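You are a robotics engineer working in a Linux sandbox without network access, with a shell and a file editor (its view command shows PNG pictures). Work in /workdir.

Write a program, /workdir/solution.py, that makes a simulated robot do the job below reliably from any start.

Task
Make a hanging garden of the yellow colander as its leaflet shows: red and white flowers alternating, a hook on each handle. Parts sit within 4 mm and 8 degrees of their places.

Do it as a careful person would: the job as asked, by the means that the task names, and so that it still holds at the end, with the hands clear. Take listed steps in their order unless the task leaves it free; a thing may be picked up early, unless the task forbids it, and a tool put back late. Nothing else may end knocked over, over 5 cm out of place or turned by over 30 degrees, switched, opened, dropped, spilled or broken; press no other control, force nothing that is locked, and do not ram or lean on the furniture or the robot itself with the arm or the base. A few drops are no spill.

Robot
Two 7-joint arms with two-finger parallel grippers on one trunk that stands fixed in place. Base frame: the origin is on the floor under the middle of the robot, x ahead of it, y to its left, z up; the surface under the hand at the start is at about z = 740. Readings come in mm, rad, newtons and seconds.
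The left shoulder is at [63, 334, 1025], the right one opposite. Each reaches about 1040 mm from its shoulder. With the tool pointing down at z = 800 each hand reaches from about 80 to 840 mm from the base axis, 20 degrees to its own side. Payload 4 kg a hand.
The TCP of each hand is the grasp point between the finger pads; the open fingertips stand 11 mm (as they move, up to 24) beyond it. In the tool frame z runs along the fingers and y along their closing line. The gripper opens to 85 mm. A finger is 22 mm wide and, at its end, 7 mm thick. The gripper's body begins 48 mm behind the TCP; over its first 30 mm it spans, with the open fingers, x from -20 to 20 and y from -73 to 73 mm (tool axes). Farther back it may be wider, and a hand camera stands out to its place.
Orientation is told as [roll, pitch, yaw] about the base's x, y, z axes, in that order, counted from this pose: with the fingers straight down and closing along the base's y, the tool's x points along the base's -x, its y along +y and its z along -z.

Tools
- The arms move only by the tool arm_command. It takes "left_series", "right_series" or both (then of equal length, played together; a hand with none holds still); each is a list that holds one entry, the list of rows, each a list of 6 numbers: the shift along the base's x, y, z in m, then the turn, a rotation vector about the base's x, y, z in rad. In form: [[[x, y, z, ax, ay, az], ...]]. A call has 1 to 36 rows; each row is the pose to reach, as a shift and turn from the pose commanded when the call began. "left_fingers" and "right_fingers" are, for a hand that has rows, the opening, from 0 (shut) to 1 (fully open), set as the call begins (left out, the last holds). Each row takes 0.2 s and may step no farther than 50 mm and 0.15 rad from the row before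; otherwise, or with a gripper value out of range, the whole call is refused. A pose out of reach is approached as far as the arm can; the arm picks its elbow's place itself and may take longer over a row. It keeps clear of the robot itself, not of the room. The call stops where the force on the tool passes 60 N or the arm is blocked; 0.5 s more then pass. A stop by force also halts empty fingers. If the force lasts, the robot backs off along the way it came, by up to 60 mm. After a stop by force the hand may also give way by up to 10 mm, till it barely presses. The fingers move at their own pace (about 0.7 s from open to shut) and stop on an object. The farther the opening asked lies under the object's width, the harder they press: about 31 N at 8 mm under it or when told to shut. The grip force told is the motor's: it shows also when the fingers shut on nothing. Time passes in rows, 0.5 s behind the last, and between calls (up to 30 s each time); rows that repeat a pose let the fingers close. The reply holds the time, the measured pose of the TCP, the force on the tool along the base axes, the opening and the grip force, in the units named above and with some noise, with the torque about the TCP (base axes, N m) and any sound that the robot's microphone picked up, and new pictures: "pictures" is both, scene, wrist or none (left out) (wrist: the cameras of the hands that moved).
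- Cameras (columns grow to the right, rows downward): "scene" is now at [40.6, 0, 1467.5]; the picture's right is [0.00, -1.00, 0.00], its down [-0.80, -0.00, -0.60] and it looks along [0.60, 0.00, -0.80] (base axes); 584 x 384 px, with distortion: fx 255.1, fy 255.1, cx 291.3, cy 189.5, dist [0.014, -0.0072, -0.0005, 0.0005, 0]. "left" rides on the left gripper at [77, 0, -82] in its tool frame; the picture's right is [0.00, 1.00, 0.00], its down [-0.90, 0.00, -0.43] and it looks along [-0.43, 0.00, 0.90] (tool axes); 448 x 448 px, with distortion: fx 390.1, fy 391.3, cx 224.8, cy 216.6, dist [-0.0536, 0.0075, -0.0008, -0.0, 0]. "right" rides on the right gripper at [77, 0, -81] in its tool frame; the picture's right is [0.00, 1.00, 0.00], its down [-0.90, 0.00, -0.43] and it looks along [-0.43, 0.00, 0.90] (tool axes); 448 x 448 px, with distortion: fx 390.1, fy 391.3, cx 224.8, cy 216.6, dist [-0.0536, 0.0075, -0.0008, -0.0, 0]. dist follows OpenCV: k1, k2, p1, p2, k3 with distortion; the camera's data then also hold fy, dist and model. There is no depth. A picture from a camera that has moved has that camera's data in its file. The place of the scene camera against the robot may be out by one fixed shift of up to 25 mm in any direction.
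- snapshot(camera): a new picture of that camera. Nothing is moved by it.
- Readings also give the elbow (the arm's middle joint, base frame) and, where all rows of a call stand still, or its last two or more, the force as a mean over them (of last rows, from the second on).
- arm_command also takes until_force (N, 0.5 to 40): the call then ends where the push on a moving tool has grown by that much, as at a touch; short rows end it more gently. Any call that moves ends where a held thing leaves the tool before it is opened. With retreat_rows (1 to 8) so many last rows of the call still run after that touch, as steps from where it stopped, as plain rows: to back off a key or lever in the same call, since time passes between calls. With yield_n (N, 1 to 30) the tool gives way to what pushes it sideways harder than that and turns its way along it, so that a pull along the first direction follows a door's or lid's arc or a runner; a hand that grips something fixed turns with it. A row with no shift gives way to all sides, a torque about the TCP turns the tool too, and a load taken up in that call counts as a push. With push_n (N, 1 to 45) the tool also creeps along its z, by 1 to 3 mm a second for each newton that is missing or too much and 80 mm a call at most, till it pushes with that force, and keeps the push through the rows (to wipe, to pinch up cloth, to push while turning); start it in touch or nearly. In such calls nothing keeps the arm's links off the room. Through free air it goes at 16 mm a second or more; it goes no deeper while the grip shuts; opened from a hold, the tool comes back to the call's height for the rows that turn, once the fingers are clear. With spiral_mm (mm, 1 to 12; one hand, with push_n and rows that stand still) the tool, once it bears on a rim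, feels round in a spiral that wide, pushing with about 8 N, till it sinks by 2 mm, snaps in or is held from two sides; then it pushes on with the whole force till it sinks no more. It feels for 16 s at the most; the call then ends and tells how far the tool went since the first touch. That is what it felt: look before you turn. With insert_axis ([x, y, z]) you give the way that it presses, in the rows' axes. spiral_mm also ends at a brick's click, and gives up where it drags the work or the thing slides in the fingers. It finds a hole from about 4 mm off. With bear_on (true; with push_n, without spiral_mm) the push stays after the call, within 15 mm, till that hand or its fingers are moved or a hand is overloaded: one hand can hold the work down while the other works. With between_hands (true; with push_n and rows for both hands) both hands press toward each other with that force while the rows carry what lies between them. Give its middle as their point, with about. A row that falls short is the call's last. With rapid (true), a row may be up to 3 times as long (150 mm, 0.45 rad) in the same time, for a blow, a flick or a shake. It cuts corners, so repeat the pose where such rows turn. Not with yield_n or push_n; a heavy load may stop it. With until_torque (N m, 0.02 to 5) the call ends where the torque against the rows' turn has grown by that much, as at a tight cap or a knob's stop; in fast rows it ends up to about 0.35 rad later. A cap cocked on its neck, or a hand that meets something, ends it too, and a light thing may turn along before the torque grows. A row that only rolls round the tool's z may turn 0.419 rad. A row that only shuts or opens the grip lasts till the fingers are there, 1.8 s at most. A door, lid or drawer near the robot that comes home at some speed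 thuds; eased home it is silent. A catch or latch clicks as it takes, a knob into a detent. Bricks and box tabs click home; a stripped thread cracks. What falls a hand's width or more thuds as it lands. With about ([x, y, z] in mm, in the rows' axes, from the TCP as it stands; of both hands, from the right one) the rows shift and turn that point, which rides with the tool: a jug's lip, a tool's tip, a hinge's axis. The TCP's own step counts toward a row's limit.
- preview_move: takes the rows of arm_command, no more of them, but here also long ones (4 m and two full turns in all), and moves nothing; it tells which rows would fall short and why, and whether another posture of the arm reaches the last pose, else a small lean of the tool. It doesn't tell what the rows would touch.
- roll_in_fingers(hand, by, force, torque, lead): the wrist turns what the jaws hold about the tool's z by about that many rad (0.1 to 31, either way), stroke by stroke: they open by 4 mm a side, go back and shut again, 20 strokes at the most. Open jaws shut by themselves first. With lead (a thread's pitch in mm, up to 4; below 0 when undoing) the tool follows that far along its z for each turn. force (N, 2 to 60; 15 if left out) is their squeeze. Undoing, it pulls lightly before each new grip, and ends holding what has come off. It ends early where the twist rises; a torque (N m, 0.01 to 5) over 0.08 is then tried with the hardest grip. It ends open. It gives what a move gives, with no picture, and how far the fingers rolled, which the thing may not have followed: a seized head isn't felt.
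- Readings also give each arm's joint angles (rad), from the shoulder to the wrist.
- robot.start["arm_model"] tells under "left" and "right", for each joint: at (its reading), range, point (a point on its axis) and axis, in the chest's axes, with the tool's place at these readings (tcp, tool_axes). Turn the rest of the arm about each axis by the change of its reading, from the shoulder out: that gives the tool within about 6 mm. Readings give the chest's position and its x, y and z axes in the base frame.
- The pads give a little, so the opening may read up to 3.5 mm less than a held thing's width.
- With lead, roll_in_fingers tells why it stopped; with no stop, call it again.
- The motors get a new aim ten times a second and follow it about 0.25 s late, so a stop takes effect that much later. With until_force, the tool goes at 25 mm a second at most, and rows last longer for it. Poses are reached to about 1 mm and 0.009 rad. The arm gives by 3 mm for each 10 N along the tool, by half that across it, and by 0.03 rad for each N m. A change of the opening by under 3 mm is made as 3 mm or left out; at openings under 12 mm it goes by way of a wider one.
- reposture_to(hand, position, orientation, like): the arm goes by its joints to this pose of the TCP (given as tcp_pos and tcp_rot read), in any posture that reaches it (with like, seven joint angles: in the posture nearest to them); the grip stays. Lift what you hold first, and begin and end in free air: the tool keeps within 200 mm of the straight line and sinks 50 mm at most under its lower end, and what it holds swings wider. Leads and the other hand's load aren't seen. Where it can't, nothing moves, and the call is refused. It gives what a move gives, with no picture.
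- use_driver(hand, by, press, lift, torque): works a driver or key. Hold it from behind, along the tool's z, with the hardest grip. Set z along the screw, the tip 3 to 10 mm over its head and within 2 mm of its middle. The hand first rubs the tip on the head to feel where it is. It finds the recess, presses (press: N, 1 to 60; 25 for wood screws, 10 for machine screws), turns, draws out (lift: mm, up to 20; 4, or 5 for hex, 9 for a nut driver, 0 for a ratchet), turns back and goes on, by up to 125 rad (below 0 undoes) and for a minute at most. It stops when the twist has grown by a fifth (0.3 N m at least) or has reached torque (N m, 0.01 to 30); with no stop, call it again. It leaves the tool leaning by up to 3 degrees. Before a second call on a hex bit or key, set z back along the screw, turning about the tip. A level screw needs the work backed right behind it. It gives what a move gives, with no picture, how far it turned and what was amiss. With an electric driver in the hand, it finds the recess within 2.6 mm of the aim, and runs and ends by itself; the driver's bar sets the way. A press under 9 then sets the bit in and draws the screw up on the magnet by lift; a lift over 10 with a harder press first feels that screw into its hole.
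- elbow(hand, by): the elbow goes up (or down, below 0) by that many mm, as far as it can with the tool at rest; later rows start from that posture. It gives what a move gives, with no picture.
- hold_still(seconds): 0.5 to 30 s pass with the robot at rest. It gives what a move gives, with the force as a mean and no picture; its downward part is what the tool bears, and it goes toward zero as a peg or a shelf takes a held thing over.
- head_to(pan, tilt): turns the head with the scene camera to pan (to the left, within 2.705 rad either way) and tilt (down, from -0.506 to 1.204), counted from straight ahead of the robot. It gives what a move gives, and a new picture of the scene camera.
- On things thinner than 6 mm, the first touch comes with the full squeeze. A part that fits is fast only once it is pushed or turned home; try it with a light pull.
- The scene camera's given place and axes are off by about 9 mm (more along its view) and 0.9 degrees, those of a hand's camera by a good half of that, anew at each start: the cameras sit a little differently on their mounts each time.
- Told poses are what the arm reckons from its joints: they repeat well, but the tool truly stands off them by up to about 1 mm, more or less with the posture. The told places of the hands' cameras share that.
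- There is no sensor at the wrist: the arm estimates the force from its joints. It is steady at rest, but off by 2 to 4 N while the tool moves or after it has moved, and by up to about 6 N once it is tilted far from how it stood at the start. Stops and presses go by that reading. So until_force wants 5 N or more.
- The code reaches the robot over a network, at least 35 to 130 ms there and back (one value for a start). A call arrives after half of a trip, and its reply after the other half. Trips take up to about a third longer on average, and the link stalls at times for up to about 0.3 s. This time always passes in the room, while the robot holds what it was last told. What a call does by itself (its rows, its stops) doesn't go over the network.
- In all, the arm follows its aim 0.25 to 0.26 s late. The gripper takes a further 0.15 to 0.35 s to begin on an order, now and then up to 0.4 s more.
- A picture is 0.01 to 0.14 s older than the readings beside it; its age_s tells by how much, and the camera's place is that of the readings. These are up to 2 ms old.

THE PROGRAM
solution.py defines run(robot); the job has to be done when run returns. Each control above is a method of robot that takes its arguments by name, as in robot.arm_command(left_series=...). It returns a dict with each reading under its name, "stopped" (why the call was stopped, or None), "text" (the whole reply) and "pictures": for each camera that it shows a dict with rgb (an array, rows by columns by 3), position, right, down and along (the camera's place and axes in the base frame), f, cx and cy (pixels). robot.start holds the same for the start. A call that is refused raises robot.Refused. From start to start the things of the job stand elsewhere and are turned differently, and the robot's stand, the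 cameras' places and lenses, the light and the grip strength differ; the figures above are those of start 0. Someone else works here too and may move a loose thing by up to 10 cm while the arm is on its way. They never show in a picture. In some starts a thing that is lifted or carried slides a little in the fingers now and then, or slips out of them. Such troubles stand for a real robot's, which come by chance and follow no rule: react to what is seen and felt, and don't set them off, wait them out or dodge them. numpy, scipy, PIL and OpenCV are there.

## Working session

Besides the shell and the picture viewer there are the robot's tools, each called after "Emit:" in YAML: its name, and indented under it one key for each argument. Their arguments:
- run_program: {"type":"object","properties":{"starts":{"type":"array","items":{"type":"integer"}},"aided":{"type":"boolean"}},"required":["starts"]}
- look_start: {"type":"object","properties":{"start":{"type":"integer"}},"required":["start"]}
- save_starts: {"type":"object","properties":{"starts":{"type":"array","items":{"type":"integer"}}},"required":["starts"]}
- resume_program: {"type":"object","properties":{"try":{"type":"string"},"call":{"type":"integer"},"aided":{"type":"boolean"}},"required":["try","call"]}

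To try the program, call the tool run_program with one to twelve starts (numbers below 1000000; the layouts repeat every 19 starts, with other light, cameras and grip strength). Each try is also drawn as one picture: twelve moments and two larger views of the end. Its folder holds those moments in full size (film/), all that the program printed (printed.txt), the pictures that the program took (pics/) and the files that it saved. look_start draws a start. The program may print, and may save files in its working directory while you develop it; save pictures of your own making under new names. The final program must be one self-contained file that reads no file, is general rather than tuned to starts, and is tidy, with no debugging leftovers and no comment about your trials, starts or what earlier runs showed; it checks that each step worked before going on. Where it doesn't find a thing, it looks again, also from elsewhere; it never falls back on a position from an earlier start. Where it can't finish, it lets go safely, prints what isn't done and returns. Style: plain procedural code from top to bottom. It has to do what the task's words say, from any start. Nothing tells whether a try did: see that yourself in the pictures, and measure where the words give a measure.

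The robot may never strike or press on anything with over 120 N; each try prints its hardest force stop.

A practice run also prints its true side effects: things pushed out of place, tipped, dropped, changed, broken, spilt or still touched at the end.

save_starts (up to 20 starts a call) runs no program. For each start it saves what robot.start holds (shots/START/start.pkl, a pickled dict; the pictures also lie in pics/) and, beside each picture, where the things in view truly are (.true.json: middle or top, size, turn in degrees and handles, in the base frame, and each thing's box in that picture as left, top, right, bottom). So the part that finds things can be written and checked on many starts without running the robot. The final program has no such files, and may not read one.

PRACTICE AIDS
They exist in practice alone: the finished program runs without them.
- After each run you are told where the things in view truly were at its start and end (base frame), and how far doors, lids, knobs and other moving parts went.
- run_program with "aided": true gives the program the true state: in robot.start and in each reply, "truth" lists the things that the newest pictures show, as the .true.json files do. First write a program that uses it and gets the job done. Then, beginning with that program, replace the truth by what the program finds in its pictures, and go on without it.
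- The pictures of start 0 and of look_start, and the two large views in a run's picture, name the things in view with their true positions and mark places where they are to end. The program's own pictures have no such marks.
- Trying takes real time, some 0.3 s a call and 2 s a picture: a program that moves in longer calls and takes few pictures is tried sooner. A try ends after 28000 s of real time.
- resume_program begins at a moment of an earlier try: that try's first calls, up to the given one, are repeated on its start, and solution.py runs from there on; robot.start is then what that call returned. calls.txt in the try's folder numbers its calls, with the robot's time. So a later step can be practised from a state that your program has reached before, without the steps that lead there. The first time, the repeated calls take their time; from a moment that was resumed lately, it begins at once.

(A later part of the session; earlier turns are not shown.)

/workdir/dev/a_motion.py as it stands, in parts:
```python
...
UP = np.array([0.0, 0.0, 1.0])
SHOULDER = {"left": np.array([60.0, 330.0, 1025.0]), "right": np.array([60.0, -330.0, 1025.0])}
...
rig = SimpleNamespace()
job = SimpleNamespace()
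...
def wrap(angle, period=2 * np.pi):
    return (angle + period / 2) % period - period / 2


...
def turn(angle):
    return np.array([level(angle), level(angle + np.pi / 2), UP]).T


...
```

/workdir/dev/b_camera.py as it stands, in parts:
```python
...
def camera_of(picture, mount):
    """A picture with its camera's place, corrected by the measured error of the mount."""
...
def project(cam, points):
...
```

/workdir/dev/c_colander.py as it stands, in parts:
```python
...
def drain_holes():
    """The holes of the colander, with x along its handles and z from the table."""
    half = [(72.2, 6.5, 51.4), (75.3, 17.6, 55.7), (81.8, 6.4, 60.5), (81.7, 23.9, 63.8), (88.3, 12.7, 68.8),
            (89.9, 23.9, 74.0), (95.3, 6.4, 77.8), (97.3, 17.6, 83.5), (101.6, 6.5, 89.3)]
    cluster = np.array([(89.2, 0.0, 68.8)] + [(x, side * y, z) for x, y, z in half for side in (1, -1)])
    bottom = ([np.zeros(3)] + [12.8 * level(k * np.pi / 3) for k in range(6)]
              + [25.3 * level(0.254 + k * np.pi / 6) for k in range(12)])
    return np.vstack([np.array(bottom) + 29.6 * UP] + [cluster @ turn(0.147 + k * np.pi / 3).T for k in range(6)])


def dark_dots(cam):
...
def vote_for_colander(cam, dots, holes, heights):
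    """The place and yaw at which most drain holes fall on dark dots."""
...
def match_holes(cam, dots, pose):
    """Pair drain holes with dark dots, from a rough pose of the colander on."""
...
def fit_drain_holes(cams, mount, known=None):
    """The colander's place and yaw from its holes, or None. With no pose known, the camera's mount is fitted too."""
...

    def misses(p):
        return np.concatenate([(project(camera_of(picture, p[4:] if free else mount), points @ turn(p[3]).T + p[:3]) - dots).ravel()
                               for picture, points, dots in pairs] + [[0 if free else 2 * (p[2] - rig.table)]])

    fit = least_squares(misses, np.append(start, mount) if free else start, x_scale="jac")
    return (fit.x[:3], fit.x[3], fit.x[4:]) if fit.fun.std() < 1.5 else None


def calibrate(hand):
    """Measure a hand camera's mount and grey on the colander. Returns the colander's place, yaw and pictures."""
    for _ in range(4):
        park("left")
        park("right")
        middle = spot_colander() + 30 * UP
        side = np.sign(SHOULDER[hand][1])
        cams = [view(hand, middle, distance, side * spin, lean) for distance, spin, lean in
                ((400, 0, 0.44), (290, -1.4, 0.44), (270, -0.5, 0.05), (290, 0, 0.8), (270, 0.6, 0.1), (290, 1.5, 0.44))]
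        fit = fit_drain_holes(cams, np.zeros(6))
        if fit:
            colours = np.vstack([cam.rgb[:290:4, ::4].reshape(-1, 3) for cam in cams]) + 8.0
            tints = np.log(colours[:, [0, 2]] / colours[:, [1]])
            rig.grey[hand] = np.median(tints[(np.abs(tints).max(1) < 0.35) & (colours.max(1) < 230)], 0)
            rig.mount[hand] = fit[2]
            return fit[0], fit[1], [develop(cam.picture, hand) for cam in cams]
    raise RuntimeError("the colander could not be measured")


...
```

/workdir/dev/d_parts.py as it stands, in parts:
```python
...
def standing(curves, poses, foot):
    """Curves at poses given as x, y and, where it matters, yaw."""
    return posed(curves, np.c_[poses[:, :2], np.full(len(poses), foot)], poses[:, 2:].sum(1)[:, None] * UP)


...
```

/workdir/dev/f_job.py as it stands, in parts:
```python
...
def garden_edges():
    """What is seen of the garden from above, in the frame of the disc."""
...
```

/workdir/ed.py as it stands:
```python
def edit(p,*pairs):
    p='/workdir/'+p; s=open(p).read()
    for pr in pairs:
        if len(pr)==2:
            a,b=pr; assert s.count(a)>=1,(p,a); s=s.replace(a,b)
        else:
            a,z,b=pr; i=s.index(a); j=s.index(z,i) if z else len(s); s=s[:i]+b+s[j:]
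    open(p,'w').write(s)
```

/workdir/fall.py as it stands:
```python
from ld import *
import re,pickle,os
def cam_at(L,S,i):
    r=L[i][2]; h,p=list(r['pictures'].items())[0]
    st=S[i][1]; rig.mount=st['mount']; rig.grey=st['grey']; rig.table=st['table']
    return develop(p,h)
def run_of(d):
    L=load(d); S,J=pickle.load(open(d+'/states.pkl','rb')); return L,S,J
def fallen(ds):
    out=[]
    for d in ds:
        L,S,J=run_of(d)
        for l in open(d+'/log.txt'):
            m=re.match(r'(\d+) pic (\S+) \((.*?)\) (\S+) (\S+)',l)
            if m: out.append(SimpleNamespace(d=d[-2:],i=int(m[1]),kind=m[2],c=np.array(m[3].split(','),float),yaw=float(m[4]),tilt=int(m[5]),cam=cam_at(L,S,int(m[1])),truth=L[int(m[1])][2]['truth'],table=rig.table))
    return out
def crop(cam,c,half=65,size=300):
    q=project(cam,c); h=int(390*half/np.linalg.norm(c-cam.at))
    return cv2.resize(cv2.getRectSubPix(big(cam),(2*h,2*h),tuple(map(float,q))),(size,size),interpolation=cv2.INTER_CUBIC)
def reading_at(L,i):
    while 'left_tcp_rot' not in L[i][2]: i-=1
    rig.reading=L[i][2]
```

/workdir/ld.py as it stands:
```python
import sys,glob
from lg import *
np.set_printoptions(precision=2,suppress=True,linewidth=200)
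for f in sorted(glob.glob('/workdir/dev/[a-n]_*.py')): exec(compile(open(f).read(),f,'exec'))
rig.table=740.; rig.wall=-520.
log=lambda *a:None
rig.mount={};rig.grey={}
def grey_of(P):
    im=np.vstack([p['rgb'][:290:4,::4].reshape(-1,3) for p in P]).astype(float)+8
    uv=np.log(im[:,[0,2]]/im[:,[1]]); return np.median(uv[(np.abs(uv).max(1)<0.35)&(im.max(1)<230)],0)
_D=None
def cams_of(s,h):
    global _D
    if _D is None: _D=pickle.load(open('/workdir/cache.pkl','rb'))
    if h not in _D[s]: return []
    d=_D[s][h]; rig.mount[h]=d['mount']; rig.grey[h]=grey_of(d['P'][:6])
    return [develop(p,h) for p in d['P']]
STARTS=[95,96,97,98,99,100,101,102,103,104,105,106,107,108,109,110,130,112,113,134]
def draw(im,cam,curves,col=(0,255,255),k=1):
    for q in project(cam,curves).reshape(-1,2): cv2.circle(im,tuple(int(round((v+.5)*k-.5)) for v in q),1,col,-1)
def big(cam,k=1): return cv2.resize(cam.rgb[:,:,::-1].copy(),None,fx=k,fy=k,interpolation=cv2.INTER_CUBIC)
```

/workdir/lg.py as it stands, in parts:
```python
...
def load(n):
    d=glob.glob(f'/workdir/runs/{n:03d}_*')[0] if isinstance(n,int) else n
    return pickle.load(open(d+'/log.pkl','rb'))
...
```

```bash
cd /workdir; python - <<E
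from fall import *
for d in sorted(glob.glob('runs/033_*')+glob.glob('runs/030_*')):
    L,S,J=run_of(d); r=S[max(S)][1]
    print(d[5:],*[ (h[0],r['mount'][h][:3],np.degrees(r['mount'][h][3:])) for h in SHOULDER], round(r['table'],1))
L,S,J=run_of('runs/033_start20')
ims=[]
for i in (166,168,250,568):
    while i not in S: i+=1
    cam=cam_at(L,S,i); im=big(cam); 
    if i>200:
        vars(job).update(S[i][0]); draw(im,cam,standing(garden_edges(),np.array([(*job.at[:2],job.yaw+job.skew)]),rig.table))
    cv2.putText(im,str(i),(5,20),0,0.7,(0,255,255),2); ims.append(im)
cv2.imwrite('v/a.png',np.hstack(ims))
E
grep -E "garden" runs/033_start20/log.txt | cut -c1-60 | awk '{printf "%s %s%s %s %s; ",$1,$3,$4,$5,$6}'
```

```text
030_start10 ('l', array([-1.94, -1.7 ,  8.14]), array([ 0.2 , -0.05,  0.19])) ('r', array([ 4.78, -4.17,  1.61]), array([-0.17,  0.48,  0.89])) 739.5
030_start11 ('l', array([ 1.06, -3.63,  8.69]), array([-0.3 ,  0.34,  0.35])) ('r', array([-1.62, -8.18, -8.88]), array([-0.01,  0.32, -0.52])) 739.8
030_start12 ('l', array([-5.44, -0.88, -0.58]), array([ 0.04,  0.15, -0.25])) ('r', array([  0.77,   4.59, -12.49]), array([ 0.78, -0.39,  0.17])) 739.4
030_start2 ('l', array([ 4.53, -0.83, 13.54]), array([0.29, 0.36, 0.48])) ('r', array([-1.79, -2.12, -6.39]), array([ 0.35, -0.45, -0.06])) 739.7
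030_start3 ('l', array([-1.  , -0.07, -4.04]), array([ 0.09, -0.08, -0.31])) ('r', array([1.49, 3.17, 0.48]), array([-0.17,  0.41,  0.01])) 738.7
030_start4 ('l', array([-3.96, -1.56, 11.4 ]), array([ 0.34, -0.32, -0.14])) ('r', array([-0.43, -2.09, -7.41]), array([-0.03,  0.65, -0.06])) 738.9
030_start5 ('l', array([ 3.12, -2.92, -6.65]), array([ 0.07, -0.06, -0.2 ])) ('r', array([4.05, 0.62, 6.7 ]), array([-0.13,  0.21,  0.06])) 739.0
030_start9 ('l', array([-0.3 ,  4.42,  2.11]), array([ 0.49, -0.14, -0.2 ])) ('r', array([-0.65, -0.47,  0.1 ]), array([ 0.17, -0.05, -0.43])) 738.9
033_start19 ('l', array([-2.46, -2.93, -5.28]), array([-0.27,  0.1 , -0.03])) ('r', array([3.19, 3.16, 9.42]), array([-0.1 , -0.28,  0.03])) 739.1
033_start20 ('l', array([ 0.4 , -6.6 , -5.85]), array([-0.32,  0.25, -0.57])) ('r', array([-4.53, -3.37, -1.01]), array([ 0.41,  0.93, -1.9 ])) 740.4
033_start27 ('l', array([-3.05,  2.1 ,  0.47]), array([-0.  ,  0.5 , -0.31])) ('r', array([-0.09, -0.19, -1.55]), array([ 0.16,  0.61, -1.87])) 739.3
033_start32 ('l', array([-3.39, -7.48, -8.08]), array([-0.16,  0.27, -0.39])) ('r', array([-2.05, -6.17, -5.27]), array([ 0.2 ,  0.72, -0.02])) 738.9
033_start33 ('l', array([-3.94, -4.35, -2.53]), array([-0.57,  0.03, -0.92])) ('r', array([-4.48, -3.14, -0.84]), array([ 0.05, -0.69, -0.83])) 739.1
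033_start34 ('l', array([-3.14,  4.95,  8.37]), array([-0.23, -0.3 , -1.11])) ('r', array([ 0.93,  0.18, -0.32]), array([-0.55, -0.03,  0.31])) 739.5
033_start35 ('l', array([ 1.14, 10.23, -3.49]), array([-0.06,  0.31, -0.23])) ('r', array([-8.05, -3.51,  6.53]), array([-0.07,  0.6 ,  0.42])) 739.3
033_start36 ('l', array([ 4.83, -2.48, -6.41]), array([-0.22,  0.48,  0.19])) ('r', array([ 0.7 ,  4.93, -8.48]), array([-0.44, -0.47, -0.3 ])) 739.1
033_start37 ('l', array([1.37, 4.79, 4.37]), array([0.11, 0.51, 0.45])) ('r', array([ 1.37, -7.67,  0.51]), array([ 0.08,  0.52, -0.53])) 739.7
212 [0.10.4] 0.10 0.39; 214 [0.20.1] 0.16 0.37; 221 [0.00.5] -0.19 0.45; 239 [0.2-1.2] 1.43 0.27; 242 [0.3-2.2] 1.62 0.18; 250 [0.2-2.3] 1.73 0.27; 273 [2.70.2] 0.89 0.27; 275 [2.20.0] 0.67 0.19; 283 [2.60.3] 0.80 0.27; 300 [-3.6-0.7] 0.60 0.36; 304 [-2.30.0] 0.37 0.30; 310 [-1.6-0.7] 0.89 0.34; 326 [5.33.4] 0.62 0.26; 328 [0.10.1] -0.24 0.26; 332 [0.0-1.0] 0.16 0.21; 338 [0.1-0.5] 0.47 0.29; 354 [-6.0-0.8] 0.24 0.22; 356 [-0.40.3] -0.09 0.22; 359 [0.8-0.5] 0.70 0.17; 366 [0.60.0] 0.25 0.21; 390 [2.6-2.0] 0.47 0.39; 394 [1.3-0.6] 0.35 0.41; 400 [0.6-1.4] 0.24 0.38; 417 [1.3-3.8] 0.07 0.18; 419 [0.9-2.4] -0.44 0.16; 427 [2.0-3.6] 0.53 0.23; 446 [3.30.2] 0.30 0.26; 449 [1.70.1] -2.64 0.14; 456 [1.81.0] -1.86 0.22; 475 [-3.0-1.2] 0.45 0.36; 477 [-1.2-0.3] 0.09 0.25; 483 [-1.5-0.5] 0.09 0.31; 502 [4.13.9] -0.09 0.36; 505 [2.61.7] -0.09 0.28; 511 [2.61.9] 0.00 0.32; 531 [-4.51.4] 0.24 0.35; 533 [-1.8-0.1] 0.10 0.26; 539 [-2.90.2] 0.19 0.26; 564 [0.8-1.5] 0.44 0.24; 568 [1.10.1] 0.35 0.26; 574 [0.80.0] 0.35 0.30; 593 [-0.1-0.7] -2.66 0.20; 595 [0.1-1.1] -2.03 0.20; 603 [0.2-0.2] 1.26 0.24; 713 [-6.5-1.1] -1.00 0.37; 715 [0.7-0.1] -0.74 0.39; 740 [8.62.1] 1.38 0.38; 742 [0.1-0.5] -0.43 0.41; 
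```

View /workdir/v/a.png

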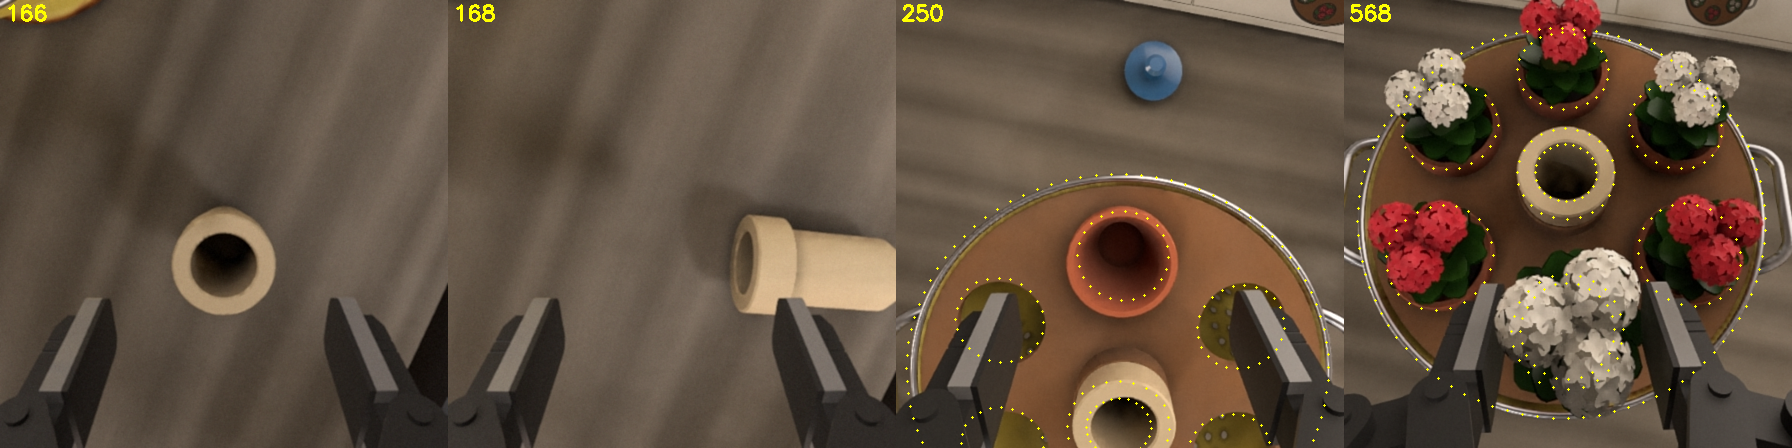

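```bash
cd /workdir; cat > tcal.py <<'E'
from fall import *
def calib_cams(L,S,hand):
    idx=[i for i in sorted(S) if hand in L[i][2]['pictures']][:6]
    return [camera_of(L[i][2]['pictures'][hand],np.zeros(6)) for i in idx],idx
def pairs_of(cams):
    pairs=[];start=None
    for cam in cams:
        dots=dark_dots(cam)
        pose = vote_for_colander(cam, dots, drain_holes(), np.arange(-24, 25, 8))
        pose[5] = pose[5] if start is None else start[3] + wrap(pose[5] - start[3], np.pi / 3)
        holes, seen, fitted = match_holes(cam, dots, pose)
        start = pose[[0, 1, 2, 5]] if start is None else start
        pairs.append((cam.picture,holes,seen,len(dots),fitted))
    return pairs,start
def solve(pairs,start):
    def per(p): return [(project(camera_of(picture, p[4:]), points @ turn(p[3]).T + p[:3]) - dots) for picture, points, dots,_,_ in pairs]
    fit=least_squares(lambda p:np.concatenate(per(p)).ravel(),np.append(start,np.zeros(6)),x_scale='jac')
    return fit.x,per(fit.x),fit
if __name__=='__main__':
  for d in sys.argv[1:]:
    L,S,J=run_of('runs/'+d); rig.table=740.
    for hand in ('right','left'):
        cams,idx=calib_cams(L,S,hand); pairs,start=pairs_of(cams); x,res,fit=solve(pairs,start)
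        cov=np.linalg.inv(fit.jac.T@fit.jac)*fit.fun.var()
        print(d,hand,x[:3],'yaw %.1f'%np.degrees(x[3]),x[4:7],np.degrees(x[7:]),'sd roll %.2f'%np.degrees(np.sqrt(cov[9,9])))
        for p,r,c in zip(pairs,res,cams): print('    ',len(p[1]),p[3],'rms %.2f'%r.std(),r.mean(0),p[4][:3],np.degrees(p[4][3:]),project(c,x[:3]+30*UP))
E
python tcal.py 033_start20 033_start27
```

```text
033_start20 right [547.22  30.06 740.13] yaw 41.4 [-4.53 -3.37 -1.01] [ 0.41  0.93 -1.9 ] sd roll 0.10
     133 159 rms 0.12 [0.12 0.02] [540.17  29.01 739.61] [ 0.83  0.34 39.47] [221.66 235.67]
     131 149 rms 0.23 [0.22 0.12] [548.83  25.31 739.65] [-0.31  0.61 39.45] [196.41 217.74]
     128 143 rms 0.55 [ 0.57 -0.12] [543.43  26.1  741.4 ] [ 0.59  0.72 39.19] [207.29 238.6 ]
     127 149 rms 1.00 [-1.55  0.1 ] [543.32  26.96 737.98] [ 0.51  0.34 39.59] [221.29 245.46]
     127 143 rms 0.49 [0.65 0.32] [541.12  31.68 740.66] [ 1.04 -0.18 39.24] [239.48 239.6 ]
     130 160 rms 0.31 [-0.03 -0.42] [543.3   35.88 738.64] [ 0.74 -0.72 39.56] [252.07 222.8 ]
033_start20 left [546.6   29.89 740.63] yaw 39.7 [ 0.4  -6.6  -5.85] [-0.32  0.25 -0.57] sd roll 0.07
     133 155 rms 0.16 [0.1  0.06] [544.02  34.19 734.  ] [-0.23 -0.19 39.09] [243.27 228.46]
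     132 162 rms 0.21 [0.2  0.07] [549.79  33.96 734.78] [-0.13  0.28 39.08] [243.69 194.  ]
     126 145 rms 0.53 [ 0.13 -0.57] [544.24  37.64 736.87] [-0.03 -0.36 39.08] [255.91 216.47]
     133 155 rms 0.44 [-0.71 -0.02] [544.93  32.32 733.35] [-0.24 -0.13 39.09] [250.61 231.93]
     128 144 rms 0.36 [0.09 0.63] [540.17  31.46 736.62] [-0.06 -0.34 39.07] [237.8  242.48]
     130 156 rms 0.26 [ 0.2  -0.16] [542.18  27.11 734.96] [ 0.18 -0.29 39.15] [211.71 242.75]
033_start27 right [564.77  89.42 739.94] yaw 29.9 [-0.09 -0.19 -1.55] [ 0.16  0.61 -1.87] sd roll 0.09
     133 150 rms 0.38 [0.58 0.05] [560.19  92.12 737.45] [ 0.28  0.26 28.17] [235.67 222.74]
     133 148 rms 0.39 [-0.09  0.32] [562.36  87.31 738.93] [-0.02 -0.02 27.92] [220.26 232.79]
     129 148 rms 0.42 [ 0.2  -0.28] [560.77  88.94 739.06] [ 0.06  0.27 27.96] [233.96 229.72]
     130 154 rms 0.78 [-1.09 -0.2 ] [562.53  90.46 738.26] [ 0.12  0.19 27.89] [240.23 226.08]
     133 142 rms 0.31 [0.33 0.11] [562.41  92.4  738.74] [ 0.3   0.26 27.95] [242.54 215.73]
     133 162 rms 0.39 [0.08 0.  ] [565.44  92.29 737.57] [ 0.44  0.16 27.98] [235.02 202.15]
033_start27 left [564.37  89.27 738.73] yaw 27.8 [-3.05  2.1   0.47] [-0.    0.5  -0.31] sd roll 0.04
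     133 160 rms 0.14 [-0.04 -0.02] [566.4   88.9  738.68] [ 0.27 -0.29 27.47] [236.54 210.08]
     133 149 rms 0.20 [0.27 0.03] [563.62  87.23 739.33] [-0.31 -0.3  27.5 ] [220.95 199.49]
     133 150 rms 0.23 [-0.31 -0.18] [564.77  87.17 738.2 ] [ 0.03 -0.19 27.34] [235.17 201.04]
     128 147 rms 0.18 [ 0.11 -0.04] [565.93  88.43 739.79] [ 0.34 -0.47 27.7 ] [240.46 230.69]
     132 146 rms 0.27 [-0.07  0.15] [566.62  88.99 738.54] [ 0.19 -0.03 27.35] [243.77 216.5 ]
     133 149 rms 0.18 [0.07 0.06] [565.45  90.98 738.84] [ 0.38  0.34 27.5 ] [234.76 231.97]
```

```bash
cd /workdir; cat > tcal2.py <<'E'
from tcal import *
D=[]
for d in sorted(glob.glob('runs/01[4-9]_*')+glob.glob('runs/02[08]_*')+glob.glob('runs/03[03]_*')):
    try: L,S,J=run_of(d)
    except Exception: continue
    if not any(n=='head_to' for n,_,_ in L[:12]): continue
    rig.table=740.; row=[d[5:]]
    try:
      for hand in ('right','left'):
        cams,idx=calib_cams(L,S,hand); pairs,start=pairs_of(cams)
        c=[[t for t in L[i][2].get('truth',[]) if 'colander' in t['name']] for i in idx]
        if c[0][0]['centre']!=c[-1][0]['centre']: raise ValueError
        pairs=[({k:v for k,v in p[0].items() if k!='rgb'}|{'rgb':None},)+p[1:] for p in pairs if len(p[1])>50]
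        row.append((pairs,start,c[0][0]))
    except Exception as e: print(d,repr(e)); continue
    D.append(row)
pickle.dump(D,open('cal.pkl','wb')); print(len(D))
E
time python tcal2.py
cat > tcal3.py <<'E'
from tcal import *
D=pickle.load(open('cal.pkl','rb'))
def solve2(pairs,start,ss,sr,px=0.25):
    n=len(pairs); w=np.r_[[1/ss]*3,[1/sr]*3]
    def m(p):
        e=p[10:].reshape(n,6)
        return np.concatenate([(project(camera_of(pic, p[4:10]+e[k]), pts @ turn(p[3]).T + p[:3]) - dots).ravel()/px for k,(pic, pts, dots,_,_) in enumerate(pairs)]+[(e*w).ravel(),p[4:10]/np.r_[[6]*3,[0.008]*3]])
    return least_squares(m,np.r_[start,np.zeros(6+6*n)],x_scale='jac').x[:10]
for name,f in (('old',lambda p,s:solve(p,s)[0]),('h.6,.1',lambda p,s:solve2(p,s,0.6,0.0017)),('h1,.05',lambda p,s:solve2(p,s,1.0,0.0009)),('h.6,.2',lambda p,s:solve2(p,s,0.6,0.0035))):
    E=[];M=[]
    for row in D:
        e=[]
        for pairs,start,t in row[1:]:
            x=f(pairs,start); e.append([*(x[:2]-t['centre'][:2]),x[2]-740,np.degrees(wrap(x[3]-np.radians(t['yaw']),np.pi/3))]); M.append(np.r_[x[4:7],np.degrees(x[7:])])
        E.append(e)
    E=np.array(E); print(name,'mean',E.mean(0).ravel(),'sd',E.std(0).ravel(),'L-R sd',(E[:,0]-E[:,1]).std(0),'max',abs(E).max((0,1)),'mount',np.mean(M,0),np.std(M,0))
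E
time python tcal3.py
```

```text
runs/016_start6 IndexError('list index out of range')
runs/016_start7 IndexError('list index out of range')
runs/017_start4 IndexError('list index out of range')
runs/017_start6 IndexError('list index out of range')
runs/017_start7 IndexError('list index out of range')
runs/028_start2 ValueError()
49
old mean [-0.15  0.01 -0.11  0.51 -0.01 -0.11 -1.36  0.34] sd [0.66 0.59 0.5  0.49 0.62 0.56 0.45 0.45] L-R sd [0.65 0.44 0.65 0.68] max [1.79 1.5  2.22 2.39] mount [-0.09 -0.43 -0.33  0.    0.14 -0.13] [2.78 3.73 6.22 0.29 0.33 0.52]
h.6,.1 mean [ 0.11 -0.18 -0.31  0.33  0.16 -0.23 -1.38  0.3 ] sd [0.52 0.59 0.55 0.27 0.5  0.46 0.59 0.3 ] L-R sd [0.42 0.46 0.72 0.08] max [1.75 1.53 2.36 0.8 ] mount [ 0.19 -0.3  -0.34  0.05  0.1  -0.03] [2.68 3.7  5.97 0.28 0.3  0.27]
h1,.05 mean [ 0.03 -0.12 -0.33  0.32  0.12 -0.18 -1.37  0.3 ] sd [0.55 0.56 0.62 0.3  0.51 0.47 0.73 0.31] L-R sd [0.46 0.46 0.93 0.08] max [1.74 1.47 2.34 0.82] mount [ 0.16 -0.27 -0.32  0.05  0.1  -0.02] [2.68 3.69 5.73 0.28 0.3  0.3 ]
h.6,.2 mean [ 0.15 -0.22 -0.31  0.35  0.18 -0.25 -1.37  0.3 ] sd [0.51 0.61 0.56 0.25 0.51 0.46 0.61 0.3 ] L-R sd [0.41 0.46 0.74 0.11] max [1.74 1.56 2.39 0.79] mount [ 0.2  -0.31 -0.34  0.05  0.1  -0.03] [2.67 3.7  5.96 0.27 0.3  0.24]
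real	2m44.968s
user	2m36.430s
sys	0m2.350s

real	1m18.612s
user	2m17.143s
sys	0m0.775s
```

```bash
cd /workdir; python - <<'E'
from ed import edit
edit('dev/c_colander.py',('0.254 + k','0.2596 + k'),('0.147 + k','0.1526 + k'),
('''    def misses(p):
''','''def calibrate''','''    def misses(p):
        """The misses in pixels, and the errors of the mount and of the arm's pose in each picture by their usual sizes."""
        errors = p[4:].reshape(-1, 6)
        mounts = errors[0] + errors[1:] if free else [mount]
        return np.concatenate([(project(camera_of(picture, error), points @ turn(p[3]).T + p[:3]) - dots).ravel()
                               for (picture, points, dots), error in zip(pairs, mounts)]
                              + [np.ravel(errors[:1] * np.repeat([0.04, 30], 3)), np.ravel(errors[1:] * np.repeat([0.4, 150], 3)),
                                 [0 if free else 2 * (p[2] - rig.table)]])

    fit = least_squares(misses, np.append(start, np.zeros(6 * (len(pairs) + 1) * free)), x_scale="jac")
    return (fit.x[:3], fit.x[3], fit.x[4:10]) if fit.fun.std() < 1.5 and np.abs(fit.x[10:]).max(initial=0) < 4 else None


'''))
E
python - <<E
from tcal import *
for d in ('033_start20','033_start27','028_start2'):
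    L,S,J=run_of('runs/'+d); rig.table=740.
    for hand in ('right','left'):
        cams,idx=calib_cams(L,S,hand); f=fit_drain_holes(cams,np.zeros(6)); print(d,hand,f and (f[0],np.degrees(f[1]),f[2][:3],np.degrees(f[2][3:])))
        if f: print('   ',fit_drain_holes(cams[:1],f[2],np.array([*f[0],0,0,f[1]])))
L,S,J=run_of('runs/033_start27')
for i in range(336,368):
    n,k,r=L[i]
    if 'right_tcp_pos' in r: print(i,n,r['right_tcp_pos'],np.array(r['right_tcp_rot']),'elb',r['right_elbow'],np.array(r['right_joint angles']),np.array(k.get('like',[])),(r['stopped'] or '')[:75])
E
awk '$1>=336 && $1<=368' runs/033_start27/log.txt | grep REFUSED | cut -c1-220
```

```text
033_start20 right (array([546.6 ,  30.08, 740.03]), np.float64(38.76529300465684), array([-2.93, -2.78, -0.87]), array([0.47, 0.7 , 0.4 ]))
    (array([546.58,  30.83, 740.11]), np.float64(0.6764073524680362), array([], dtype=float64))
033_start20 left (array([546.38,  29.9 , 739.61]), np.float64(38.50448373480238), array([ 1.47, -6.32, -5.01]), array([-0.24,  0.1 ,  0.29]))
    (array([546.79,  30.17, 739.39]), np.float64(0.6717335810934089), array([], dtype=float64))
033_start27 right (array([564.86,  88.7 , 739.31]), np.float64(27.622821767930272), array([ 2.88,  0.13, -1.09]), array([0.22, 0.13, 0.05]))
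    (array([563.99,  90.07, 739.  ]), np.float64(0.4852267556624107), array([], dtype=float64))
033_start27 left (array([564.55,  89.45, 738.55]), np.float64(27.652634771202337), array([-2.87,  2.11,  0.56]), array([ 0.01,  0.43, -0.48]))
    (array([564.55,  89.47, 738.81]), np.float64(0.48236325791355683), array([], dtype=float64))
028_start2 right None
028_start2 left (array([497.93,  64.68, 738.89]), np.float64(4.471694943037943), array([ 4.55, -0.8 , 13.66]), array([0.37, 0.29, 0.09]))
    (array([497.69,  64.32, 738.97]), np.float64(0.07808952591466303), array([], dtype=float64))
336 arm_command [742.6, -82.1, 824.7] [-0.    0.15 -2.56] elb [420.0, -218.0, 1210.8] [ 0.32  1.11 -0.04  0.72  0.    1.16  0.25] [] 
337 arm_command [743.9, -81.5, 776.2] [ 0.01  0.15 -2.56] elb [428.2, -208.9, 1189.0] [ 0.33  1.17 -0.01  0.74 -0.02  1.08  0.26] [] 
338 arm_command [744.0, -81.6, 776.5] [ 0.01  0.15 -2.56] elb [428.2, -208.9, 1189.0] [ 0.33  1.17 -0.01  0.74 -0.02  1.08  0.26] [] 
339 arm_command [744.0, -81.6, 776.5] [ 0.01  0.15 -2.56] elb [428.2, -208.9, 1189.0] [ 0.33  1.17 -0.01  0.74 -0.02  1.08  0.26] [] 
340 arm_command [743.8, -81.5, 826.6] [-0.    0.14 -2.56] elb [421.0, -213.9, 1206.9] [ 0.33  1.12 -0.02  0.68 -0.03  1.2   0.26] [] 
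341 arm_command [724.6, -88.2, 1004.8] [-0.01  0.14 -2.56] elb [399.9, -220.0, 1248.1] [ 0.33  1.01 -0.01  0.36 -0.03  1.64  0.24] [] 
342 reposture_to [567.7, -131.9, 1005.4] [ 0.    0.27 -2.24] elb [234.1, -287.0, 1406.0] [ 0.27  0.44 -0.01  1.46 -0.17  1.03  0.69] [ 0.28  0.44  0.    1.47 -0.18  1.02  0.7 ] 
343 reposture_to [410.6, -175.5, 1006.1] [ 0.    0.4  -1.92] elb [98.2, -330.8, 1443.9] [ 0.1   0.09 -0.03  1.99 -0.45  0.92  1.34] [ 0.13  0.09  0.    1.99 -0.45  0.92  1.34] 
344 reposture_to [409.9, -175.0, 1005.4] [-0.    0.93 -1.92] elb [138.1, -358.1, 1437.1] [-0.28  0.2   0.01  2.28 -1.18  1.05  2.35] [-0.29  0.2   0.    2.28 -1.18  1.05  2.36] 
345 reposture_to [409.8, -175.0, 1005.9] [-0.04  1.47 -1.96] elb [254.1, -531.0, 1339.0] [-0.78  0.73 -0.37  2.4  -1.4   1.24  3.06] [-0.5   0.69  0.    2.41 -1.41  1.48  3.1 ] 
347 arm_command [410.9, -173.0, 994.7] [ 0.01  1.47 -1.9 ] elb [239.1, -583.0, 1309.1] [-0.93  0.84 -0.6   2.4  -1.38  1.04  3.06] [] stopped in row 1 (right hand): the arm was blocked (upper arm on something 
348 arm_command [410.2, -172.6, 998.9] [-0.16  1.48 -2.08] elb [237.9, -582.0, 1310.9] [-0.93  0.83 -0.6   2.4  -1.38  1.05  3.04] [] stopped in row 1 (right hand): the arm was blocked (upper arm on something 
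350 arm_command [405.7, -161.1, 996.8] [ 0.18  1.45 -1.7 ] elb [236.9, -583.1, 1311.0] [-0.94  0.83 -0.66  2.4  -1.38  0.99  3.06] [] stopped in row 1 (right hand): the arm was blocked (upper arm on something 
351 arm_command [401.8, -150.1, 997.1] [ 0.21  1.43 -1.65] elb [236.9, -585.0, 1309.1] [-0.94  0.84 -0.71  2.4  -1.39  0.94  3.05] [] stopped in row 1 (right hand): the arm was blocked (upper arm on something 
353 arm_command [420.5, -136.3, 844.5] [-0.04  1.47 -0.91] elb [444.0, -476.0, 1116.1] [-0.35  1.36 -0.52  1.33 -0.49  1.61  2.46] [] 
354 arm_command [427.0, -134.4, 819.7] [ 0.18  1.46 -0.7 ] elb [449.1, -475.1, 1093.0] [-0.34  1.42 -0.52  1.28 -0.47  1.6   2.49] [] stopped in row 4 (right hand): the arm was blocked (hand on something outsi
355 arm_command [427.2, -134.3, 814.4] [ 0.07  1.48 -0.81] elb [450.4, -476.1, 1085.2] [-0.34  1.43 -0.52  1.27 -0.47  1.6   2.48] [] stopped in row 3 (right hand): the arm was blocked; the commanded pose is n
356 arm_command [425.1, -134.1, 1001.8] [-0.04  1.48 -0.93] elb [399.1, -480.9, 1224.1] [-0.4   1.09 -0.62  1.41 -0.61  1.71  2.28] [] 
357 reposture_to [425.1, -133.9, 1001.8] [ 0.01  0.94 -0.88] elb [320.0, -331.0, 1356.0] [ 0.02  0.67  0.02  1.48 -0.69  1.68  2.44] [ 0.    0.67  0.    1.48 -0.68  1.67  2.43] 
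358 reposture_to [424.7, -134.0, 1001.5] [ 0.    0.4  -0.89] elb [223.1, -302.0, 1412.0] [ 0.2   0.4  -0.03  1.58 -0.35  1.36  2.13] [ 0.23  0.4   0.    1.58 -0.37  1.36  2.14] 
359 reposture_to [422.5, -134.2, 1003.0] [-0.    0.4  -2.71] elb [80.1, -325.0, 1445.0] [ 0.51  0.05 -0.01  2.05  0.05  0.65 -0.12] [ 0.52  0.05  0.    2.05  0.06  0.65 -0.13] 
360 reposture_to [420.2, -134.4, 1004.2] [0.   0.4  1.75] elb [189.1, -218.1, 1409.2] [ 0.75  0.42  0.01  1.54  0.33  1.41 -2.23] [ 0.75  0.42  0.    1.54  0.34  1.41 -2.24] 
361 reposture_to [420.2, -133.6, 1004.2] [0.   0.94 1.75] elb [219.0, -109.0, 1344.8] [ 0.97  0.7   0.04  1.4   0.62  1.75 -2.44] [ 0.95  0.7   0.    1.4   0.63  1.76 -2.46] 
362 reposture_to [420.5, -133.8, 1004.1] [-0.01  1.47  1.73] elb [238.8, -21.9, 1248.9] [ 1.06  1.01  0.08  1.31  0.82  2.03 -2.52] [ 1.02  1.01  0.    1.31  0.85  2.07 -2.56] 
364 arm_command [419.5, -134.1, 845.4] [-0.01  1.47  1.74] elb [216.9, 46.9, 1126.0] [ 1.19  1.32  0.34  1.24  0.58  1.78 -2.55] [] 
365 arm_command [419.7, -133.6, 800.6] [-0.01  1.47  1.74] elb [222.0, 53.0, 1086.9] [ 1.19  1.42  0.34  1.18  0.55  1.76 -2.57] [] 
366 arm_command [420.8, -134.4, 784.0] [0.   1.47 1.74] elb [226.1, 53.9, 1071.0] [ 1.18  1.46  0.34  1.14  0.53  1.76 -2.57] [] stopped in row 5 (right hand): the force on the tool changed by as much as 
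367 arm_command [420.8, -134.4, 784.0] [0.   1.47 1.74] elb [226.1, 53.9, 1071.0] [ 1.18  1.46  0.34  1.14  0.53  1.76 -2.57] [] 
```

```bash
cd /workdir; awk '$1>=455 && $1<=640' runs/033_start35/log.txt | cut -c1-170 | grep -v -E "seen|close"| head -70
```

```text
455   held 3448 3723 T[1.2 1.6 -0.1] yaw 79 tilt 1
455   garden [-2.0 0.2] -0.19 0.18
458   held 3331 3723 T[0.6 1.7 0.6] yaw 79 tilt 0
458   garden [-1.7 -0.8] 0.35 0.11
460   down [0.4 0.1 -1.1] None (0.00, -0.70, 2.60)
464   garden [-1.3 -1.5] 0.47 0.17
464   seated [0.3 -0.2 0.0] -0.00 0.68 0.05 T[0.5 1.3 0.7] yaw 80 tilt 0
464 white 5 [639.6 -341.4] right [0.0 10.0] 0.45 0.45 25.96 45.61 805.10
478   grip 41.60 1.70 [-0.0 -0.2 -0.0]
483 REFUSED right ([438.9 297.9 1044.0], 0.17, 0.45) (0.90, 0.50, -0.01, 1.30, 0.37, 1.05, -0.93) [1.2 1.0 0.0 0.4 0.4 1.5 -1.0] it found no way there; nothing moved
485   held 3439 3617 T[1.1 -1.5 -0.8] yaw 25 tilt 2
485   garden [-0.3 -1.0] 0.35 0.34
489   held 3484 3617 T[1.5 0.5 -0.1] yaw 25 tilt 1
489   garden [0.3 -0.8] 0.36 0.22
493   down [-1.2 1.1 52.0] stopped in row 2 (right hand): the force on the tool changed by as much as was asked; the commanded pose now lies on the row's line, as far alo
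494   lay down [360.0 58.0 819.0] 0.87 0.45
495 STOP arm_command stopped in row 2 (right hand): the arm was blocked (hand on the other arm); the commanded pose is now the measured one
496   held 3894 3617 T[-0.4 -2.6 -3.9] yaw 26 tilt 2
499   laid [-0.4 -0.5 -1.7] None
505   looked (right, 380.00, 58.00, 0.88, 0.44) ((white, [745.2 -389.8], 0.58), (lying white, [391.5 89.1], 0.58))
509   garden [0.4 -0.5] 0.26 0.44
513   garden [0.5 0.0] 0.00 0.46
517   garden [0.0 -0.1] 0.09 0.45
517 white 5 [745.2 -389.8] right [350.0 20.0] 0.72 0.72 25.83 44.58 896.20
530   grip 44.80 0.60 [0.4 -0.1 0.9]
537   held 2772 1679 T[1.0 0.3 1.4] yaw -145 tilt 0
537   garden [-0.2 -0.4] 0.03 0.30
540   held 2909 1679 T[1.3 0.0 0.2] yaw -145 tilt 0
540   garden [0.1 -0.6] 0.10 0.20
543   down [-0.3 0.6 -0.9] None (1.80, -0.90, 3.00)
547   garden [0.0 -0.3] 0.00 0.28
547   seated [-0.5 0.6 0.0] 0.00 0.80 0.11 T[0.5 1.4 0.7] yaw -145 tilt 0
547 red 2 [734.7 -193.9] right [10.0 90.0] 0.30 0.30 25.95 47.30 942.90
559 STOP arm_command stopped in row 5 (right hand): the held thing left the tool; the commanded pose is now the measured one
560   grip 44.50 2.20 [-0.9 0.1 0.4]
566   held 4079 4859 T[0.2 1.4 0.5] yaw -177 tilt 0
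566   garden [-0.4 0.7] -0.16 0.35
569   held 4171 4859 T[-0.3 1.5 0.9] yaw -178 tilt 0
569   garden [-1.3 0.7] 0.54 0.22
571   down [-0.1 0.5 -0.4] None (-0.20, -0.80, 2.80)
575   garden [-0.4 0.4] 0.00 0.25
575   seated [-0.6 1.0 0.0] -0.00 0.64 0.16 T[-0.3 1.4 0.7] yaw -177 tilt 0
575 red 0 [439.6 -63.1] right [40.0 40.0] 0.30 0.30 25.84 50.30 984.30
587   grip 44.80 1.50 [0.2 1.1 -0.0]
592   held 5315 5307 T[1.4 0.6 0.8] yaw -141 tilt 0
592   garden [0.8 -0.2] 0.00 0.39
596   held 5359 5307 T[1.2 1.2 0.7] yaw -141 tilt 0
596   garden [0.5 -0.1] -0.09 0.26
598   down [0.7 0.1 -0.6] None (0.20, -1.40, 2.70)
602   garden [0.5 -0.1] 0.05 0.29
602   seated [0.6 -0.3 0.0] 0.00 0.65 0.10 T[1.2 0.0 0.7] yaw -142 tilt 0
602 lying white 1 [391.5 89.1] left [256.0 0.0] -0.35 1.03 23.63 17.75 1023.00
618   grip 41.90 1.90 [-0.4 0.1 0.7]
620   lay down [360.0 58.0 790.0] 1.05 1.03
625   held 5722 6583 T[-10.6 -19.1 -45.9] yaw -163 tilt 3
628   laid [0.5 0.0 0.5] None
635   looked (left, 380.00, 58.00, -0.70, 0.44) ((white, [362.7 61.6], 0.80))
635 white 1 [362.7 61.6] left [320.0 320.0] 0.30 0.30 25.94 44.40 1093.30
```

```bash
cd /workdir; python - <<E
from fall import *
L,S,J=run_of('runs/033_start35')
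for i in range(488,506):
    n,k,r=L[i]; T=[(t['centre'],t['tilt']) for t in r.get('truth',[]) if 'white' in t['name']]
    print(i,n,r.get('right_tcp_pos'),r.get('right_tcp_rot'),r.get('right_contact_force'),r.get('right_opening'),r.get('left_tcp_pos'),T)
ims=[cv2.resize(L[0][2]['pictures']['scene']['rgb'][:,:,::-1],(681,448))]+[big(cam_at(L,S,i)) for i in (496,505)]
cv2.imwrite('v/a.png',np.hstack(ims))
E
```

```text
488 arm_command [439.5, 296.3, 971.9] [0.007, 0.438, -2.971] [10.4, -9.6, 7.7] 41.6 [395.8, 383.9, 1096.4] [([445.0, 297.0, 941.0], 1), ([744.0, -388.0, 788.0], 0), ([577.0, 282.0, 882.0], 0)]
489 snapshot None None None None None [([445.0, 297.0, 941.0], 1), ([744.0, -388.0, 788.0], 0), ([577.0, 282.0, 882.0], 0)]
490 arm_command [439.7, 296.9, 972.0] [0.005, 0.443, -2.969] [12.3, -8.1, 7.1] 41.6 [395.1, 383.5, 1097.0] [([445.0, 298.0, 941.0], 0), ([744.0, -388.0, 788.0], 0), ([577.0, 282.0, 882.0], 0)]
491 arm_command [439.3, 297.4, 971.9] [0.004, 0.442, -2.969] [13.8, -8.0, 6.5] 41.6 [394.9, 383.7, 1097.1] [([445.0, 298.0, 941.0], 0), ([744.0, -388.0, 788.0], 0), ([577.0, 282.0, 882.0], 0)]
492 arm_command [438.6, 297.0, 972.5] [-0.002, 0.44, -2.971] [13.6, -6.9, 5.7] 41.6 [394.7, 382.6, 1097.5] [([444.0, 298.0, 941.0], 0), ([744.0, -388.0, 788.0], 0), ([577.0, 282.0, 882.0], 0)]
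493 arm_command [437.4, 298.5, 965.0] [-0.009, 0.433, -2.971] [1.7, -0.7, 1.9] 41.6 [394.9, 382.2, 1097.3] [([443.0, 299.0, 934.0], 2), ([744.0, -388.0, 788.0], 0), ([577.0, 282.0, 882.0], 0)]
494 arm_command [439.0, 296.3, 996.5] [-0.004, 0.448, -2.96] [1.9, -9.3, -7.0] 41.6 [395.7, 385.7, 1101.7] [([445.0, 297.0, 965.0], 3), ([744.0, -388.0, 788.0], 0), ([577.0, 282.0, 882.0], 0)]
495 arm_command [445.9, 312.9, 1018.6] [0.003, 0.445, -2.937] [0.4, -3.0, 1.6] 41.6 [400.4, 401.6, 1108.8] [([452.0, 314.0, 987.0], 3), ([744.0, -388.0, 788.0], 0), ([577.0, 282.0, 882.0], 0)]
496 snapshot None None None None None [([450.0, 311.0, 985.0], 2), ([744.0, -388.0, 788.0], 0), ([577.0, 282.0, 882.0], 0)]
497 arm_command [357.8, 53.5, 876.6] [0.03, 0.422, -2.274] [2.1, -1.5, 1.7] 44.5 [400.4, 401.3, 1107.0] [([392.0, 90.0, 762.0], 79), ([744.0, -388.0, 788.0], 0), ([577.0, 282.0, 882.0], 0)]
498 arm_command [359.8, 58.3, 833.3] [-0.005, 0.447, -2.272] [-0.7, -1.5, 1.5] 44.5 [400.4, 401.3, 1107.0] [([392.0, 90.0, 762.0], 79), ([744.0, -388.0, 788.0], 0), ([577.0, 282.0, 882.0], 0)]
499 arm_command [359.6, 57.5, 817.3] [0.009, 0.445, -2.267] [0.0, -0.9, 1.4] 44.5 [400.4, 401.3, 1107.0] [([392.0, 90.0, 762.0], 79), ([744.0, -388.0, 788.0], 0), ([577.0, 282.0, 882.0], 0)]
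500 arm_command [359.7, 57.5, 817.3] [0.009, 0.445, -2.267] [0.1, -1.0, 1.4] 68.5 [400.4, 401.3, 1107.0] [([392.0, 90.0, 762.0], 79), ([744.0, -388.0, 788.0], 0), ([577.0, 282.0, 882.0], 0)]
501 arm_command [359.7, 57.5, 817.4] [0.009, 0.445, -2.267] [0.0, -0.9, 1.4] 68.5 [400.4, 401.3, 1107.0] [([392.0, 90.0, 762.0], 79), ([744.0, -388.0, 788.0], 0), ([577.0, 282.0, 882.0], 0)]
502 arm_command [359.9, 57.2, 898.2] [-0.005, 0.447, -2.272] [1.0, -1.2, 1.4] 68.5 [400.4, 401.3, 1107.0] [([392.0, 90.0, 762.0], 79), ([744.0, -388.0, 788.0], 0), ([577.0, 282.0, 882.0], 0)]
503 arm_command [359.9, 57.4, 1008.4] [-0.005, 0.447, -2.272] [0.8, -0.3, 1.4] 68.5 [400.4, 401.3, 1107.0] [([392.0, 90.0, 762.0], 79), ([744.0, -388.0, 788.0], 0), ([577.0, 282.0, 882.0], 0)]
504 reposture_to [359.4, 33.4, 1152.8] [-0.002, 0.442, -2.259] [0.5, -1.1, 1.3] 68.5 [400.4, 401.3, 1107.0] [([392.0, 90.0, 762.0], 79), ([744.0, -388.0, 788.0], 0), ([577.0, 282.0, 882.0], 0)]
505 snapshot None None None None None [([392.0, 90.0, 762.0], 79), ([744.0, -388.0, 788.0], 0), ([577.0, 282.0, 882.0], 0)]
```

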